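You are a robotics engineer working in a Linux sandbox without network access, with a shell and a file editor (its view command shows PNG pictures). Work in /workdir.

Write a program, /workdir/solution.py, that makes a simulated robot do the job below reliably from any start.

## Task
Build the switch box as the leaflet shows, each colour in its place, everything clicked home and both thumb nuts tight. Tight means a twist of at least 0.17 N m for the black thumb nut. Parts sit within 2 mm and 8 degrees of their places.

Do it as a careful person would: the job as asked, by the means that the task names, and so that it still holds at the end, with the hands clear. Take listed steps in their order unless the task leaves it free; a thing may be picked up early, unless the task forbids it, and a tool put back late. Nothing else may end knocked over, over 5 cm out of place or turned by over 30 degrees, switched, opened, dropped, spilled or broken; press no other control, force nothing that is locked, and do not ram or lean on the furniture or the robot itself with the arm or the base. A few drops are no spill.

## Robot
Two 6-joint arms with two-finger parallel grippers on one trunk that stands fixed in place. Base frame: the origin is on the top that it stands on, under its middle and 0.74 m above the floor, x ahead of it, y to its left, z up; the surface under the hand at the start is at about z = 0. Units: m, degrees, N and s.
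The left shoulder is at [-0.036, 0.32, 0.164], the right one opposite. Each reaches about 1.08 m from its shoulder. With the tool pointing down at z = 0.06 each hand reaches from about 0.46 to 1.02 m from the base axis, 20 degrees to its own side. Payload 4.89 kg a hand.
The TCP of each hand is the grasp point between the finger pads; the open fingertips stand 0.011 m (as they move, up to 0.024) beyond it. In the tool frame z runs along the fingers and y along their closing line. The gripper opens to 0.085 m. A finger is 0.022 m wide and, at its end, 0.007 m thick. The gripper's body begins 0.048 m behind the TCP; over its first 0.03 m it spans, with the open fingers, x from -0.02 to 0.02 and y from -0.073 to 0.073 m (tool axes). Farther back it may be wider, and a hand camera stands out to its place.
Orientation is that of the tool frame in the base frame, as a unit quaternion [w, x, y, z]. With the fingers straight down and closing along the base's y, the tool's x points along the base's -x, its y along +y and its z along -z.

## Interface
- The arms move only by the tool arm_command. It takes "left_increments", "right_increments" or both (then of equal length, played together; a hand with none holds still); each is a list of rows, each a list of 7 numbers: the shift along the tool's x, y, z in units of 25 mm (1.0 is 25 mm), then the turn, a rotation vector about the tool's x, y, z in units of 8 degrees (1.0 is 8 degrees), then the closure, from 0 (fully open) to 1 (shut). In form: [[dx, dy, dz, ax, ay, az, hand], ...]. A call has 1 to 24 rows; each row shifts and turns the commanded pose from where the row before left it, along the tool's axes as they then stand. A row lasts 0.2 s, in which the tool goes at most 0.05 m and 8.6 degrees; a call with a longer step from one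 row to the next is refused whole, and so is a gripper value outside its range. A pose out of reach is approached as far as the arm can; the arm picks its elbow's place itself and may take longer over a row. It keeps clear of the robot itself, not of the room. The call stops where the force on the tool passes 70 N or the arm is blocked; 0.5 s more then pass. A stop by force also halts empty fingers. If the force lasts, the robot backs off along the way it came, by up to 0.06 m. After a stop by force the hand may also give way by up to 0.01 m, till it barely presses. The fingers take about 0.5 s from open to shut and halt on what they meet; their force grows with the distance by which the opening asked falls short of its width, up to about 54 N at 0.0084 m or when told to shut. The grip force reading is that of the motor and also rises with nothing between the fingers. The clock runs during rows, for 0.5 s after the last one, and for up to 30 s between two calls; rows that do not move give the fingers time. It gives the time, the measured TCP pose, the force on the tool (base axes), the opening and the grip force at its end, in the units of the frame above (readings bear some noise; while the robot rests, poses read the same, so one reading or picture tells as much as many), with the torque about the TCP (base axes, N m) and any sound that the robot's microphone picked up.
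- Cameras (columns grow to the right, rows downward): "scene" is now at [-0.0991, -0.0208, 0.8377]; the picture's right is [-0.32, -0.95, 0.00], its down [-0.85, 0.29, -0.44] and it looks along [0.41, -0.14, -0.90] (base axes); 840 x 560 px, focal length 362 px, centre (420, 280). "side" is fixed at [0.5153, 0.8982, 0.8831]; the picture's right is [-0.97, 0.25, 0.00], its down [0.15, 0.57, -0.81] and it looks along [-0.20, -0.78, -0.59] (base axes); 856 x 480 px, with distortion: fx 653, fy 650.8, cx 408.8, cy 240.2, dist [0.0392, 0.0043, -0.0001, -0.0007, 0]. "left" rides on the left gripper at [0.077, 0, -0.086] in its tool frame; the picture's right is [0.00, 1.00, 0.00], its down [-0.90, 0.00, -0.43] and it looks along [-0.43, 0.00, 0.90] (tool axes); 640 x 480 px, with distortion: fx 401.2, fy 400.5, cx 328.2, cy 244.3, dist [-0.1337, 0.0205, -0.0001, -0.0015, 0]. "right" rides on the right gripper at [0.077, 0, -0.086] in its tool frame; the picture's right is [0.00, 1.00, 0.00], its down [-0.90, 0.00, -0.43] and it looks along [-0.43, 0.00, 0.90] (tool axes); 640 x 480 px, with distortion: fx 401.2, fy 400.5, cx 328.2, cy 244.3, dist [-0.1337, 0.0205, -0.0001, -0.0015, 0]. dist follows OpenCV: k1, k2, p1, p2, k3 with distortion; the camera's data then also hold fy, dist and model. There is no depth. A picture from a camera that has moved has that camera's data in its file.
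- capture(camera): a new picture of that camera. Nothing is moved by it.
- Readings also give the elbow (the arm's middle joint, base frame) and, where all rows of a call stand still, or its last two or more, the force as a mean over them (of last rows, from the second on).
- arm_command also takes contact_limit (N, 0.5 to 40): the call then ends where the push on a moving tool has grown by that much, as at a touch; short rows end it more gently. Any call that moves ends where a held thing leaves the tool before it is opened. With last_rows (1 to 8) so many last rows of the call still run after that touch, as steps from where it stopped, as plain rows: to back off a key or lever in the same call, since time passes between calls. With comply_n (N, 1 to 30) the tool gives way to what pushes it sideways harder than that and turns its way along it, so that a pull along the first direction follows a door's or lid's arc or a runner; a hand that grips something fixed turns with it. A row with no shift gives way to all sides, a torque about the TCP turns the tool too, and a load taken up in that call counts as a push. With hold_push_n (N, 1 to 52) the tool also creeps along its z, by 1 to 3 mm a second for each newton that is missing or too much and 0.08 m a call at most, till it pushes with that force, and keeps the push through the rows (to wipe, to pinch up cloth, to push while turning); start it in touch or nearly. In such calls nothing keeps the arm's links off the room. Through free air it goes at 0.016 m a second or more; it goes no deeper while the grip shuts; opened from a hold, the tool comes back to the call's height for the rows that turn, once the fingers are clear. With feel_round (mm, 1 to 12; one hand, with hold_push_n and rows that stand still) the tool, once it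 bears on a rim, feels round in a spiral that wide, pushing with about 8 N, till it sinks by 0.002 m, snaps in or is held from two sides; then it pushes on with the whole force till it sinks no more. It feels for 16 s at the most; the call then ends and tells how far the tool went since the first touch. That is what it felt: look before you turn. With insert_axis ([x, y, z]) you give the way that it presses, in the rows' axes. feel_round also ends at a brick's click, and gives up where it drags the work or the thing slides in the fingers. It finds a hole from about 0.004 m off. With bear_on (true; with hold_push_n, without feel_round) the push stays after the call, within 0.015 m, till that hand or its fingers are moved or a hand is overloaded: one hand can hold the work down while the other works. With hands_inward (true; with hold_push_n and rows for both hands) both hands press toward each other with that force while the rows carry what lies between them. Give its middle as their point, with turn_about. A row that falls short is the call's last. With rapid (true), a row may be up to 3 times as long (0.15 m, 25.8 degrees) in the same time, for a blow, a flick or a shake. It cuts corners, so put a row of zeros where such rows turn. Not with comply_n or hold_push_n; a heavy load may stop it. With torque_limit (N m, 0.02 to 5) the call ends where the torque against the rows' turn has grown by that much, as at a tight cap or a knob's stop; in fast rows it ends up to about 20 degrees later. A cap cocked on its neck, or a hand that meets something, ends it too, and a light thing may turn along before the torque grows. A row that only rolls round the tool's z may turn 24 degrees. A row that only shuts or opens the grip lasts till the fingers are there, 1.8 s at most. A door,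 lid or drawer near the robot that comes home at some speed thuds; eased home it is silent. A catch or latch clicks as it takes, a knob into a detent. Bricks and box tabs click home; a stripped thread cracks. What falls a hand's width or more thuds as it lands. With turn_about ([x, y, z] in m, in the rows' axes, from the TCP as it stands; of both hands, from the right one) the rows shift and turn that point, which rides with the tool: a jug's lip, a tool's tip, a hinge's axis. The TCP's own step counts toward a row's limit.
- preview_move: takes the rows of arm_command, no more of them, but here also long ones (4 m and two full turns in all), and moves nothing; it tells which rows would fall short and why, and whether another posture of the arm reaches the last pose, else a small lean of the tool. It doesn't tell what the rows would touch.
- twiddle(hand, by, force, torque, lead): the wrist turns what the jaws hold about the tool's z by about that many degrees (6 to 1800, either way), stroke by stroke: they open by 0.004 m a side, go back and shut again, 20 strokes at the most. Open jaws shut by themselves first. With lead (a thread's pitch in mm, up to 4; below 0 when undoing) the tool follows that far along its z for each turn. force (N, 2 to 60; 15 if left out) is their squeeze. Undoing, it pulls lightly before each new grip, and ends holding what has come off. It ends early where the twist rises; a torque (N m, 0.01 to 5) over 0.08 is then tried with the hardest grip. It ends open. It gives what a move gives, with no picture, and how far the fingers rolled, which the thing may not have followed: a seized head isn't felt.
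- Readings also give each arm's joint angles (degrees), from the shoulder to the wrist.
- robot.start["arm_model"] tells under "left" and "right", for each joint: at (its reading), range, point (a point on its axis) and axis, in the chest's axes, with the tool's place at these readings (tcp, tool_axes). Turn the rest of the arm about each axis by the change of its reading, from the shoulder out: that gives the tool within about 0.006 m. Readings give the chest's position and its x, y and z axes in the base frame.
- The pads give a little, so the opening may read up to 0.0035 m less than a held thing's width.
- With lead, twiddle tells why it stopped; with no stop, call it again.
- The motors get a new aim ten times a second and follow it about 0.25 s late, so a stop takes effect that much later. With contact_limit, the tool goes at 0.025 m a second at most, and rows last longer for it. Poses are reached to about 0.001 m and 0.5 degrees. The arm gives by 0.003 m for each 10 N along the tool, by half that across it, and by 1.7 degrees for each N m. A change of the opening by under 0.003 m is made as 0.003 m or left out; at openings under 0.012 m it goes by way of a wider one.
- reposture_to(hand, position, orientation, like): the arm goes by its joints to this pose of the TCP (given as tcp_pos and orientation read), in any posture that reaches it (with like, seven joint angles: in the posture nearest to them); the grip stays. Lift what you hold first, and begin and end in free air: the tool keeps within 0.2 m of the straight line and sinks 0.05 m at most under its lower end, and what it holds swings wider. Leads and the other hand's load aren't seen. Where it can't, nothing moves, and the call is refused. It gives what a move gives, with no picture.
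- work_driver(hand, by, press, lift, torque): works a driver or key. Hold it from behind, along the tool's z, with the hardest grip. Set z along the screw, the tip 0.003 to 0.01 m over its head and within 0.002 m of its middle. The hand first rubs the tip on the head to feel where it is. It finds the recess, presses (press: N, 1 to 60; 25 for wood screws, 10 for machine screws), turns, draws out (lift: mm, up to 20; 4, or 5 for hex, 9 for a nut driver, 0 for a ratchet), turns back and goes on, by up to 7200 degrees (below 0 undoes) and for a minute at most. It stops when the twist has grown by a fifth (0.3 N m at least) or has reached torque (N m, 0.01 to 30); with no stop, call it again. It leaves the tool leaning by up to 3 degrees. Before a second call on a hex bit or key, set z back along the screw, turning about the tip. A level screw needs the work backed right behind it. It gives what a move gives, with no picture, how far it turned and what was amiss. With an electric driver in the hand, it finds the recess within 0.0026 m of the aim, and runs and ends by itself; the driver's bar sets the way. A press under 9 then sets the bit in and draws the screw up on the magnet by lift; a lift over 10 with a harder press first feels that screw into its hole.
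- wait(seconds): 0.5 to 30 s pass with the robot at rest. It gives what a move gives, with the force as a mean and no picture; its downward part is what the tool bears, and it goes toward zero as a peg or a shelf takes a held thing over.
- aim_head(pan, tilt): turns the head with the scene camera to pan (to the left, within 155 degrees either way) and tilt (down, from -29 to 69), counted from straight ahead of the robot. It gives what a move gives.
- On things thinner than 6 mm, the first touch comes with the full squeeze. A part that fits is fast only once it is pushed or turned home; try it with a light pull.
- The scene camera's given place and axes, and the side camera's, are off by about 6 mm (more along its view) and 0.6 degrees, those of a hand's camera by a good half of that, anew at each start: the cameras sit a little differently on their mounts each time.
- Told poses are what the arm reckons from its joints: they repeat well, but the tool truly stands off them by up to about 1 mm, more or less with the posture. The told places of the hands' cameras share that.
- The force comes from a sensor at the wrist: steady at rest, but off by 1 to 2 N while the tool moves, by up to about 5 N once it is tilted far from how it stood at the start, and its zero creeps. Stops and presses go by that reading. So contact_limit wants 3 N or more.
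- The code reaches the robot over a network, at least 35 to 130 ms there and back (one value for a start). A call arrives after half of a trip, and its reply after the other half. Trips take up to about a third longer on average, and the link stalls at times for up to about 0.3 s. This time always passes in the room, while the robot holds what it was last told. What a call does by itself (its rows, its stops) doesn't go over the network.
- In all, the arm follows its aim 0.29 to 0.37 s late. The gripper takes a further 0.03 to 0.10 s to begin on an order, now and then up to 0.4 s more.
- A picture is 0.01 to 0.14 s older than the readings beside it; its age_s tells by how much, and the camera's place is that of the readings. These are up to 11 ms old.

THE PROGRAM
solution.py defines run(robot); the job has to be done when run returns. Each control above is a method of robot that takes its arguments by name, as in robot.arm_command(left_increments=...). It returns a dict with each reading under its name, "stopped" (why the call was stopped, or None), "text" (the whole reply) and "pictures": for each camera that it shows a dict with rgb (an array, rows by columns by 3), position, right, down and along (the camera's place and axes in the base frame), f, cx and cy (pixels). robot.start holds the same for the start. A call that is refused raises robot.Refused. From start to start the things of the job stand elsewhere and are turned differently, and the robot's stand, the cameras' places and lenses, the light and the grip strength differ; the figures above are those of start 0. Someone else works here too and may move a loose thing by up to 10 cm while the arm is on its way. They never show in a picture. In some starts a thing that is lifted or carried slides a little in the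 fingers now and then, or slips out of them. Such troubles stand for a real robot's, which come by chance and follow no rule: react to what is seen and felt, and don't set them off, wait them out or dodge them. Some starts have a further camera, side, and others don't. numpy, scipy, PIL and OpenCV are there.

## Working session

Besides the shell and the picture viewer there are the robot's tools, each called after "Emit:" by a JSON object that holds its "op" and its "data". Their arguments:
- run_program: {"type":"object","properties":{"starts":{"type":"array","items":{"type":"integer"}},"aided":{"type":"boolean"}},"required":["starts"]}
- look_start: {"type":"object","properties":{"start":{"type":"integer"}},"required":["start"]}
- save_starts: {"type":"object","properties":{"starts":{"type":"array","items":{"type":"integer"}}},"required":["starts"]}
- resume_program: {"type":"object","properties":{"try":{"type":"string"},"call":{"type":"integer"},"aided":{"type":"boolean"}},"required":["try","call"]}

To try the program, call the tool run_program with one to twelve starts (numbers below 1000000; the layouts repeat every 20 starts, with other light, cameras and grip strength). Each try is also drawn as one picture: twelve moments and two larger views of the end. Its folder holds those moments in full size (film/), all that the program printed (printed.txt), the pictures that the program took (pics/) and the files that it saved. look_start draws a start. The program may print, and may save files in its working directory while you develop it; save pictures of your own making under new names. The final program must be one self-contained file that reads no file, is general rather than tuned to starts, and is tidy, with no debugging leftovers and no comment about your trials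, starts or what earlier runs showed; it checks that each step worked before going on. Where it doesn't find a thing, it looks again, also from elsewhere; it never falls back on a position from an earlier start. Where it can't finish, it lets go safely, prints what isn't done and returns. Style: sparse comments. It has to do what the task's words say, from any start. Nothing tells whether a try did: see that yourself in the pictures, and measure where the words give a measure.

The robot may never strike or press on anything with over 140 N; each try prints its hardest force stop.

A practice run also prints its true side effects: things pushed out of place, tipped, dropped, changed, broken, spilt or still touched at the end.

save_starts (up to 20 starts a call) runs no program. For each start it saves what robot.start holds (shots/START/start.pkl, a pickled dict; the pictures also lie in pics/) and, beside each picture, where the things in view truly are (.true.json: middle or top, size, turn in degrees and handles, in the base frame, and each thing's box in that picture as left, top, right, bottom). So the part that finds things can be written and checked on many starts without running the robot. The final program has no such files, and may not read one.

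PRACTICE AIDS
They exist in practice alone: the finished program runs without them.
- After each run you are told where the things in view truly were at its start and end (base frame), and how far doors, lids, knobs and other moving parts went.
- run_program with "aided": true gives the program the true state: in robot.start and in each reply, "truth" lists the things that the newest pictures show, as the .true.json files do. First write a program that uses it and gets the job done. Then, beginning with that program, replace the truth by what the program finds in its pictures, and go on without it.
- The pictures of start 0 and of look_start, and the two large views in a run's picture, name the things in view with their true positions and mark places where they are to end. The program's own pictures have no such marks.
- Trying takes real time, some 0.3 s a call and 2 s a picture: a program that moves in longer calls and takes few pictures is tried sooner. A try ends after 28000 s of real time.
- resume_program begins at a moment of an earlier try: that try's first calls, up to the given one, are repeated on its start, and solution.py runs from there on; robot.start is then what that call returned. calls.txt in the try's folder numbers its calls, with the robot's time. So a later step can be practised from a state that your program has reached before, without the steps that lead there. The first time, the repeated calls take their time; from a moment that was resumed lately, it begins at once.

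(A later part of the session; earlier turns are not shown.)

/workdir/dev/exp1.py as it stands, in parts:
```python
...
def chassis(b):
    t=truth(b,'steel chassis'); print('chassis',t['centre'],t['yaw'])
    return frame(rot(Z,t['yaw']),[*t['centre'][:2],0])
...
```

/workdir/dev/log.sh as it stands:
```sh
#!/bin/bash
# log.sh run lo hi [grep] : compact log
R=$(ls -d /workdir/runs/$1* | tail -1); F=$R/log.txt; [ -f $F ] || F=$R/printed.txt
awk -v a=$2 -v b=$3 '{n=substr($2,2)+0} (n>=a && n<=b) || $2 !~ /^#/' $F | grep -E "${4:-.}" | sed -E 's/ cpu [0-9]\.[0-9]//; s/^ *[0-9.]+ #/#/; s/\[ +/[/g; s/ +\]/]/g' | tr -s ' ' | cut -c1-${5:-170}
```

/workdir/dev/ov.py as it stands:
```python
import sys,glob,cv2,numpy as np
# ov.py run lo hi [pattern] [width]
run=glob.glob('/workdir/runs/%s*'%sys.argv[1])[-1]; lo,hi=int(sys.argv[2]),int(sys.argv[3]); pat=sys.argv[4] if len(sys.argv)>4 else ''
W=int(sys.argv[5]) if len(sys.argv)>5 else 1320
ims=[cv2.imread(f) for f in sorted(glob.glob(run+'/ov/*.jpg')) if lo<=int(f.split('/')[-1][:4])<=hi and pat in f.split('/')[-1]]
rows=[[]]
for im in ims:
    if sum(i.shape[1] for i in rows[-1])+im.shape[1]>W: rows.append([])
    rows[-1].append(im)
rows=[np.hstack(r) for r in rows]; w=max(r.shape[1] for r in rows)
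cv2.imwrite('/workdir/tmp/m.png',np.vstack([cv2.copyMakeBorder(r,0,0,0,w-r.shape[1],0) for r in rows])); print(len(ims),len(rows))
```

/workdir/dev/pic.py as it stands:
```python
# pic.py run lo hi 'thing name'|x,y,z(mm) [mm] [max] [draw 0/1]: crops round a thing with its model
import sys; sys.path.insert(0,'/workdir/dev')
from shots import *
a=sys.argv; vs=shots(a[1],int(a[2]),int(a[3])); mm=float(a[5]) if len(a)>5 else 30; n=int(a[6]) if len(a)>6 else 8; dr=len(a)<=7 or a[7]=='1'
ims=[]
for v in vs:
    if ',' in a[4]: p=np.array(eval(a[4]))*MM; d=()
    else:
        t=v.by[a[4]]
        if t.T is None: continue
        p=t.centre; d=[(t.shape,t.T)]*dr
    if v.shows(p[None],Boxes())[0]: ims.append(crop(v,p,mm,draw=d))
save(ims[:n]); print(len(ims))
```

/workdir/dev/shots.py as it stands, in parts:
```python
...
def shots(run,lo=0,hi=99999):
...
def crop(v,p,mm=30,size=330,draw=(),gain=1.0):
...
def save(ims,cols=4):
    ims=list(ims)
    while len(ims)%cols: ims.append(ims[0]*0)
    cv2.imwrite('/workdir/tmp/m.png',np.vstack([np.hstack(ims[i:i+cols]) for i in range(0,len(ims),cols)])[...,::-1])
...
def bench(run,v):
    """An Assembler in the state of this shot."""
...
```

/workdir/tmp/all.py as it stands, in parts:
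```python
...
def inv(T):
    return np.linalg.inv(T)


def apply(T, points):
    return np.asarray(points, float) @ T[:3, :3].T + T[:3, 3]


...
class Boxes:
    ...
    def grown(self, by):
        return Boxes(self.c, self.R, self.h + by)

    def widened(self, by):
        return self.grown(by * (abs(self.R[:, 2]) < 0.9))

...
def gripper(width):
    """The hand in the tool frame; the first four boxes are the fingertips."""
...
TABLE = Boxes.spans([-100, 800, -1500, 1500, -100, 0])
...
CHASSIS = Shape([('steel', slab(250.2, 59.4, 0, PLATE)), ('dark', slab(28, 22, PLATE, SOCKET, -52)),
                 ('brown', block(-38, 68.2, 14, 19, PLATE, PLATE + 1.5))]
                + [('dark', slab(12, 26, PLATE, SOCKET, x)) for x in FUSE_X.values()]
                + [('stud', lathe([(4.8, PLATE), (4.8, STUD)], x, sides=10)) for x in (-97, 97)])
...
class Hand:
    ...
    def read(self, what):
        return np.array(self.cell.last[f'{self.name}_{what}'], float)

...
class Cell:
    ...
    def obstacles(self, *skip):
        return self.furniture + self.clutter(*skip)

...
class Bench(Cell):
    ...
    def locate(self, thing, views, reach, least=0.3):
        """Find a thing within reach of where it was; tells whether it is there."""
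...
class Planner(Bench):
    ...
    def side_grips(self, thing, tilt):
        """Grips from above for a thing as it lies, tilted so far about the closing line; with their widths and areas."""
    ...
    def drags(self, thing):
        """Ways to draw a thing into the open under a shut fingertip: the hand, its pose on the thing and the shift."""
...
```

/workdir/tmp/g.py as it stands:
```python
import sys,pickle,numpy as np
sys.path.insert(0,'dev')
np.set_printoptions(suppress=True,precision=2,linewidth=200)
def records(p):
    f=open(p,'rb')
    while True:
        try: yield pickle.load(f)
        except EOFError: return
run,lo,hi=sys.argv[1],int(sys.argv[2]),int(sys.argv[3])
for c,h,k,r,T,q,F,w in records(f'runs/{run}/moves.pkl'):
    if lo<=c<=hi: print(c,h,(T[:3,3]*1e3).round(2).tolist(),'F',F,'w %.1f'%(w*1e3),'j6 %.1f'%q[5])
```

View /workdir/tmp/m.png

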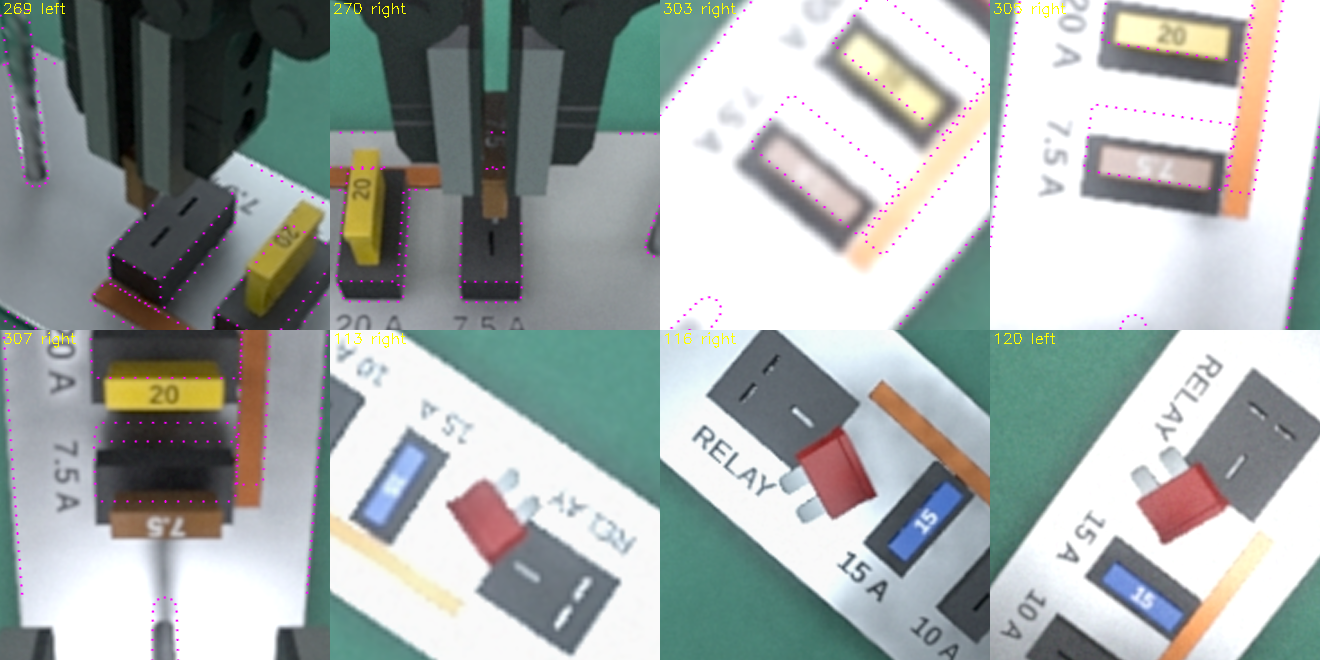

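```bash
cd /workdir; export OMP_NUM_THREADS=1 OPENBLAS_NUM_THREADS=1; python3 tmp/g.py 024_start48 123 130; dev/log.sh 024_start48 110 135 'spot|any_pick'|head -12; python3 dev/pic.py 024_start48 113 135 'red fuse' 30 4; cp tmp/m.png tmp/a.png; dev/log.sh 024_start49 355 415 'left|gauge|register|enter' 100 | head -40; python3 dev/ov.py 024_start49 355 414 gauge;  python3 -c "
import cv2,numpy as np
a,b=cv2.imread('tmp/a.png'),cv2.imread('tmp/m.png'); b=cv2.copyMakeBorder(b,0,0,0,a.shape[1]-b.shape[1],0); cv2.imwrite('tmp/m.png',np.vstack([a,b]))"
```

```text
124 right [253.8, 120.7, 85.2] F [-0.4  2.  -0.3] w 0.0 j6 -116.9
125 right [268.0, 121.1, 50.7] F [0.1 1.7 0. ] w 0.0 j6 -118.3
126 right [269.0, 121.3, 42.9] F [-0.2  0.6  0.5] w 0.0 j6 -118.4
127 right [269.1, 121.3, 42.8] F [0.3 0.7 2.5] w 0.0 j6 -118.5
128 right [230.5, 185.7, 41.9] F [1.3 1.6 0. ] w 0.0 j6 -112.1
129 right [230.5, 185.4, 46.3] F [-0.5  1.5  0. ] w 0.0 j6 -112.1
130 right [216.5, 185.9, 84.6] F [ 0.5  1.5 -0.2] w 0.0 j6 -110.8
#113 spot rfuse 0.47
#113 any_pick red fuse -> pick right w18.2 o23.2 tilt1 p[2.5 0. 25.4]
#116 spot rfuse 0.49
#116 any_pick red fuse -> pick left w18.2 o29.2 tilt0 p[-4.1 -0. 25.4]
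#120 spot rfuse 0.49
#120 any_pick red fuse -> None
#123 spot rfuse 0.51
#123 any_pick red fuse -> None
#130 any_pick red fuse -> pick right w18.2 o29.2 tilt2 p[7.2 0. 23.2]
#132 spot rfuse 0.00
#132 spot rfuse 0.62
#132 any_pick red fuse -> None
5
#355 left 9.37 side [0.12 0.41] F [-0.4 1.3 -1.3]
#355 enter right cover -> True
#355 left 9.37 side [0.12 0.41] F [-0.4 1.3 -1.3]
#356 left 2.37 side [0.2 0.35] F [0.1 0.8 -0.9]
#356 left 2.37 side [0.2 0.35] F [0.1 0.8 -0.9]
#359 left 2.77 side [0.14 -0.09] F [-0.5 0.9 -1.2]
#363 left 1.87 side [-0.17 -0.] F [-0.8 -0.1 0.2]
#367 left 0.67 side [0.69 -0.35] F [-1. 0.4 0.3]
#371 left 1.77 side [0.05 -0.04] F [-0.2 -0.5 3.9]
#375 left 1.87 side [0.04 0.46] F [-0.5 0.4 -1.1]
#379 left 3.57 side [0.5 -0.1] F [-0.2 1.2 -0.3]
#383 left 0.57 side [-0.39 0.03] F [0. 1.3 -0.5]
#387 left 2.07 side [-0.2 -0.22] F [-0.9 1. -1.]
#391 left 2.97 side [0.88 -0.25] F [-0.9 0.6 0.2]
#395 left 3.17 side [-0.49 0.23] F [0.6 1.5 -1.8]
#399 left 1.07 side [0.52 -0.24] F [-0.9 0.7 -1.4]
#403 left 2.77 side [-0.38 0.39] F [-0.2 0.8 -0.1]
#407 left 1.77 side [-0.27 0.55] F [-0.7 0.3 0.1]
#411 left 2.97 side [0.24 -0.65] F [-0.2 1.1 -0.3]
#413 enter right cover -> FalseTraceback (most recent call last):
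  File "/workdir/dev/ov.py", line 10, in <module>
    rows=[np.hstack(r) for r in rows]; w=max(r.shape[1] for r in rows)
          ~~~~~~~~~^^^
    return _nx.concatenate(arrs, 1, dtype=dtype, casting=casting)
           ~~~~~~~~~~~~~~~^^^^^^^^^^^^^^^^^^^^^^^^^^^^^^^^^^^^^^^
ValueError: need at least one array to concatenate
```

View /workdir/tmp/m.png

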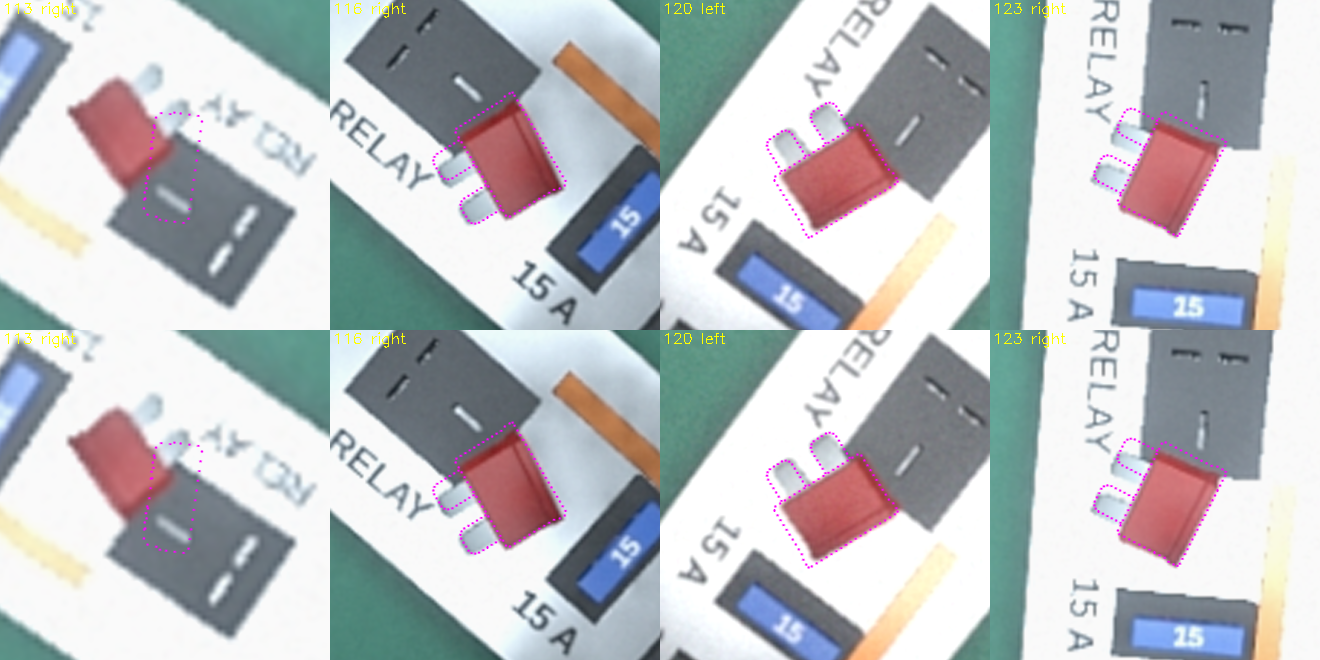

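```bash
cd /workdir; export OMP_NUM_THREADS=1 OPENBLAS_NUM_THREADS=1; for s in 42 44 45 47 49 53; do echo -n "$s: "; awk '/===== cover/{p=1} /===== first/{p=0} p' runs/024_start$s/log.txt | grep -E " left [-0-9]|enter|SETBACK" | awk '{ if ($3=="left") printf "%s ", $4; else if ($3=="enter") printf "[%s %s] ", $2, $7; else printf "SB " }'; echo; done; python3 tmp/g.py 024_start49 354 372; grep -A12 "^stopped\|contact" runs/024_start49/calls.txt | head -3
```

```text
42: SB SB SB 9.30 [#347 True] 9.30 1.90 1.90 3.50 3.60 3.80 3.40 3.80 3.40 3.00 3.40 3.00 3.20 3.10 3.20 4.30 2.90 [#405 False] SB SB SB SB 13.80 13.70 13.90 13.70 13.60 13.70 13.70 13.70 13.80 13.60 14.30 13.60 13.60 13.60 [#475 False] SB 9.34 [#484 True] 9.34 0.44 
44: 9.52 [#276 True] 9.52 2.62 2.62 2.52 2.22 0.12 [#288 True] 
45: 9.32 [#340 True] 9.32 0.12 
47: 13.20 10.30 [#325 True] 10.30 3.50 3.50 2.80 2.10 2.30 3.40 2.80 2.40 0.70 [#353 True] 
49: 9.37 [#355 True] 9.37 2.37 2.37 2.77 1.87 0.67 1.77 1.87 3.57 0.57 2.07 2.97 3.17 1.07 2.77 1.77 2.97 [#413 False] SB 9.36 [#430 True] 9.36 1.76 1.76 0.36 1.66 1.76 1.66 1.66 2.96 1.36 2.86 3.26 0.96 1.46 1.36 1.16 1.36 [#488 False] SB 9.91 [#522 True] 9.91 1.81 1.81 2.71 1.21 2.01 2.41 1.61 0.51 2.21 1.21 0.61 0.61 1.11 1.31 2.01 3.91 [#580 False] SB 9.46 [#596 True] 9.46 0.26 
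53: 9.17 [#322 True] 9.17 0.17 
354 right [263.5, 68.8, 75.4] F [-0.5  0.1 -1.8] w 56.0 j6 18.5
355 right [263.4, 69.3, 70.4] F [-0.4  1.3 -1.3] w 56.0 j6 18.5
356 right [263.5, 69.3, 63.4] F [ 0.1  0.8 -0.9] w 56.0 j6 18.5
357 right [263.4, 69.3, 65.2] F [-0.4  0.6 -1.5] w 56.0 j6 18.5
358 right [263.3, 68.8, 64.7] F [ 0.3 -1.  -0.8] w 56.0 j6 18.7
359 right [263.7, 68.9, 63.8] F [-0.5  0.9 -1.2] w 56.0 j6 18.6
360 right [263.5, 68.7, 64.2] F [-1.   0.5  0. ] w 56.0 j6 18.8
361 right [263.8, 69.0, 66.6] F [-0.7  0.7 -1.4] w 56.0 j6 18.8
362 right [263.6, 68.9, 65.4] F [-0.2  0.6 -1.1] w 56.0 j6 18.6
363 right [263.4, 68.8, 62.9] F [-0.8 -0.1  0.2] w 56.0 j6 18.5
364 right [263.5, 68.8, 63.1] F [0.1 1.  0.6] w 56.0 j6 18.7
365 right [263.3, 68.7, 65.8] F [-0.8  1.  -0.8] w 56.0 j6 18.7
366 right [264.3, 68.9, 65.4] F [-0.6  1.  -1.7] w 56.0 j6 18.2
367 right [264.3, 69.0, 61.7] F [-1.   0.4  0.3] w 56.0 j6 18.3
368 right [264.3, 68.9, 61.6] F [-0.6  0.7 -1.4] w 56.0 j6 18.3
369 right [264.3, 68.6, 64.3] F [ 0.1  0.4 -1.9] w 56.0 j6 18.3
370 right [263.3, 69.3, 65.2] F [ 1.1 -1.4 -2.3] w 56.0 j6 18.4
371 right [263.6, 68.9, 62.8] F [-0.2 -0.5  3.9] w 56.0 j6 18.6
372 right [263.6, 68.8, 62.8] F [ 0.4  0.7 -1.4] w 56.0 j6 18.6
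```

```bash
cd /workdir; for r in runs/01[5-9]* runs/02[0-3]*; do f=$r/log.txt; [ -f $f ] || f=$r/printed.txt; o=$(awk '/===== cover/{p=1} /===== first/{p=0} p' $f | grep -E " left [-0-9]|TRUE" | awk '{ if ($3=="left") printf "%s(%s) ", $4, $NF; else print }' | tr -d '\n' | cut -c1-220); [ -n "$o" ] && echo "$r $o"; done; python3 tmp/g.py 024_start42 347 362
```

```text
runs/019_start22 2332.2 #2070 gauge left 1 merit 0.63 change [ 0.05  0.07 -0.3   0.51  0.03  0.19] w 55.92345.4 #2078 gauge left 1 merit 0.40 change [-0.01  0.1  -0.01 -0.34 -0.01 -0.02] w 55.92355.2 #2086 gauge left 1 merit 0.43 change 
runs/021_start22  391.8 #277 gauge left 1 merit 0.68 change [-0.6  -0.08 -0.06  0.34 -0.1   0.16] w 55.9 404.0 #283 gauge left 1 merit 0.63 change [-0.02 -0.03  0.    0.01  0.01 -0.  ] w 55.9 412.9 #288 gauge left 2 merit 0.75 change [ 0
347 left [303.9, 139.3, 69.9] F [-0.8 -0.5 -1.2] w 56.1 j6 -62.3
348 left [304.0, 139.6, 62.5] F [-1.4 -0.4  0.1] w 56.1 j6 -62.2
349 left [303.8, 139.8, 64.0] F [-0.8  0.  -1. ] w 56.1 j6 -62.3
350 left [304.1, 138.1, 64.6] F [-1.3  1.5 -0.4] w 56.1 j6 -61.8
351 left [304.0, 138.1, 64.1] F [-1.3  1.3  1.1] w 56.1 j6 -62.0
352 left [303.9, 138.1, 64.2] F [-1.6  1.2  0.8] w 56.1 j6 -61.9
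353 left [303.8, 138.1, 66.6] F [-1.2 -0.2 -1.1] w 56.1 j6 -61.6
354 left [304.3, 138.3, 64.4] F [-2.7 -0.8 -0.4] w 56.1 j6 -62.0
355 left [304.2, 138.3, 64.2] F [-1.4  0.3 -0.7] w 56.1 j6 -61.8
356 left [304.1, 138.3, 63.9] F [-1.1 -0.4 -0.3] w 56.1 j6 -61.8
357 left [304.0, 138.4, 66.4] F [-1.1  0.2 -1. ] w 56.1 j6 -61.7
358 left [303.9, 138.3, 64.9] F [-1.2 -0.3 -1.2] w 56.1 j6 -61.7
359 left [304.1, 138.1, 64.4] F [-1.2  0.   0.1] w 56.1 j6 -62.0
360 left [304.3, 138.2, 64.2] F [-0.9 -0.2 -0.2] w 56.1 j6 -62.1
361 left [304.0, 138.0, 66.9] F [-1.   0.1 -1.2] w 56.1 j6 -62.0
362 left [304.3, 139.2, 64.5] F [-3.   0.2 -0.7] w 56.1 j6 -62.3
```

```bash
cd /workdir; python3 tmp/g.py 024_start55 272 300 | cut -d' ' -f1,3-; grep -h "bear" runs/024_start{42,44,45,47,48,49,53,55}/log.txt | grep '\*' | sed -E 's/.* ([-0-9.]+:[-0-9]+)\([^)]*\) ([-0-9.]+:[-0-9]+)\([^)]*\)\*.*/\1>\2/' | grep -v bear | tr '\n' ' '
```

```text
272 [304.6, 28.0, 55.4] F [-0.8  0.   0.9] w 5.2 j6 46.1
273 [304.7, 26.7, 53.3] F [-0.6  0.1  0.3] w 5.2 j6 46.5
274 [305.1, 27.5, 52.5] F [-0.4  0.4  0.9] w 5.2 j6 46.5
275 [305.4, 27.7, 52.3] F [-1.2 -1.1  5.3] w 5.2 j6 46.3
276 [305.0, 27.4, 51.1] F [ 0.9  1.6 13.1] w 5.2 j6 46.3
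277 [304.7, 27.4, 50.4] F [-0.3  0.5 21.6] w 5.2 j6 46.3
278 [305.0, 27.1, 48.9] F [ 1.2  1.9 25.4] w 5.2 j6 46.2
279 [305.0, 26.9, 48.8] F [-0.5  0.7 34. ] w 5.2 j6 46.1
280 [305.1, 27.0, 48.8] F [ 0.1 -0.3  1. ] w 5.2 j6 46.1
281 [305.1, 27.0, 48.8] F [-0.7 -0.1  0. ] w 10.0 j6 46.1
282 [305.1, 26.9, 58.0] F [-0.6 -0.1 -0.4] w 10.0 j6 46.1
283 [305.1, 26.9, 58.0] F [-0.5 -0.4 -0.5] w 0.0 j6 46.1
284 [305.1, 26.9, 58.0] F [-0.2 -0.3 -0.9] w 0.0 j6 46.1
285 [305.4, 27.9, 54.2] F [-0.3  0.   0.5] w 0.0 j6 46.1
286 [305.5, 28.1, 53.2] F [-2.1 -1.5  7.9] w 0.0 j6 46.1
287 [305.6, 28.1, 53.0] F [ 0.4  1.2 17. ] w 0.0 j6 46.1
288 [305.6, 28.4, 52.7] F [ 0.2  2.2 26.8] w 0.0 j6 46.2
289 [305.8, 28.7, 52.3] F [ 0.8  2.6 35.8] w 0.0 j6 46.2
290 [305.9, 28.7, 52.3] F [-2.9  3.2 39.1] w 0.0 j6 46.1
291 [305.8, 29.1, 52.1] F [ 3.   0.6 40.2] w 0.0 j6 46.3
292 [305.5, 29.4, 52.4] F [-2.7  0.  41.5] w 0.0 j6 46.3
293 [305.5, 29.4, 52.3] F [ 1.1  0.7 45.4] w 0.0 j6 46.3
294 [305.7, 29.7, 51.7] F [-0.5 -2.1 48.3] w 0.0 j6 46.4
295 [305.6, 29.5, 51.8] F [ 0.1  1.7 48.4] w 0.0 j6 46.3
296 [305.6, 29.3, 51.8] F [ 0.9 -0.2 48.2] w 0.0 j6 46.3
297 [305.7, 29.3, 51.8] F [-2.8  1.3 48.8] w 0.0 j6 46.2
298 [305.5, 29.6, 51.7] F [ 3.8 -1.2 50.1] w 0.0 j6 46.4
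299 [305.7, 28.6, 53.4] F [-0.8 -1.6  3.3] w 0.0 j6 46.4
300 [305.5, 28.7, 107.2] F [-0.4 -0.3 -0.7] w 0.0 j6 46.3
3.3:22>1.4:28 4.2:27>1.4:26 3.1:22>1.6:28 4.2:25>2.1:27 6.0:36>2.9:30 4.4:13>3.0:22 3.4:10>2.3:16 3.0:11>1.9:16 2.8:20>1.9:28 3.1:6>1.8:15 2.4:17>1.2:25 2.5:8>1.6:15 2.4:16>1.4:26 2.7:8>1.8:16 4.3:18>1.2:19 3.1:19>1.7:26 3.5:22>1.0:26 4.7:43>1.9:38 4.6:24>1.4:22 5.6:27>2.3:29 2.4:26>1.4:30 5.3:27>1.9:28 4.8:26>2.0:28 6.5:32>3.1:31 4.1:32>3.1:40 3.1:18>2.1:25 3.7:9>2.0:18 3.4:9>2.4:16 3.8:11>2.5:20 2.3:5>1.1:13 2.9:8>1.7:16 5.0:29>1.9:30 4.6:17>1.3:20 3.3:24>1.1:27 4.9:18>2.2:20 4.8:30>2.3:26 5.1:26>2.1:29 5.6:29>2.4:31 5.3:19>2.4:21 5.2:26>2.1:25 5.2:48>1.9:42 5.5:39>2.3:32 3.8:25>2.8:32 3.3:10>2.2:17 3.0:19>1.8:27 3.0:19>2.0:26 3.3:11>2.2:19 2.5:8>1.6:15 2.7:11>1.8:18 2.7:16>1.5:22 2.6:18>1.5:25 4.6:26>1.9:24 4.4:26>1.5:25 5.8:18>2.4:18 5.7:19>2.4:18 6.3:28>2.9:32 4.2:28>3.1:33 3.0:20>1.9:28 3.3:11>1.9:18 3.0:19>2.0:28 3.2:11>1.9:16 2.4:16>1.6:24 2.9:12>1.8:18 3.2:9>2.0:16 3.3:20>2.4:30 4.4:38>1.5:34 5.7:18>2.1:18 5.0:39>2.0:34 2.9:12>2.5:20 
```

```bash
cd /workdir; export OMP_NUM_THREADS=1 OPENBLAS_NUM_THREADS=1; cat > tmp/t.py <<'E'
exec(open('/workdir/dev/shots.py').read())
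vs=shots('024_start48',132,179); v=vs[0]; b=bench('024_start48',v); t=b.by['red fuse']
print(b.locate(t,[v],0.13), apply(inv(b.chassis.T),t.centre)*1e3, (inv(b.chassis.T)@t.T)[:3,:3].round(2), apply(t.T,t.shape.points)[:,2].min())
ims=[crop(v,t.centre,40,440,draw=[(t.shape,t.T),(CHASSIS,b.chassis.T)])]
room=b.obstacles(t)
print('own gap',t.shape.boxes.grown(-.0015).room(t.T,room))
for tilt in (0,15,30):
    g,w,a=b.side_grips(t,tilt); T=t.T@inv(g)
    print(tilt,len(g),[ (x,(gripper(x)+gripper(x+.005)).room(T[w==x],room.widened(.001)+TABLE).max().round(4), (gripper(x)+gripper(x+.005)).room(T[w==x],room+TABLE).max().round(4)) for x in set(w)])
print(next(b.drags(t),None))
save(ims,1)
E
python3 tmp/t.py
```

```text
True [-29.62 -10.87   6.56] [[-0.02  0.91  0.41]
 [-0.05 -0.41  0.91]
 [ 1.    0.    0.05]] 0.005004846687075669
own gap [0.]
0 92 [(np.float64(0.0182), np.float64(-0.0067), np.float64(-0.0067)), (np.float64(0.0188), np.float64(-0.0092), np.float64(-0.009))]
15 40 [(np.float64(0.0182), np.float64(-0.0082), np.float64(-0.0082)), (np.float64(0.0188), np.float64(-0.0092), np.float64(-0.009))]
30 34 [(np.float64(0.0182), np.float64(-0.0083), np.float64(-0.0083)), (np.float64(0.0188), np.float64(-0.009), np.float64(-0.009))]
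None
```

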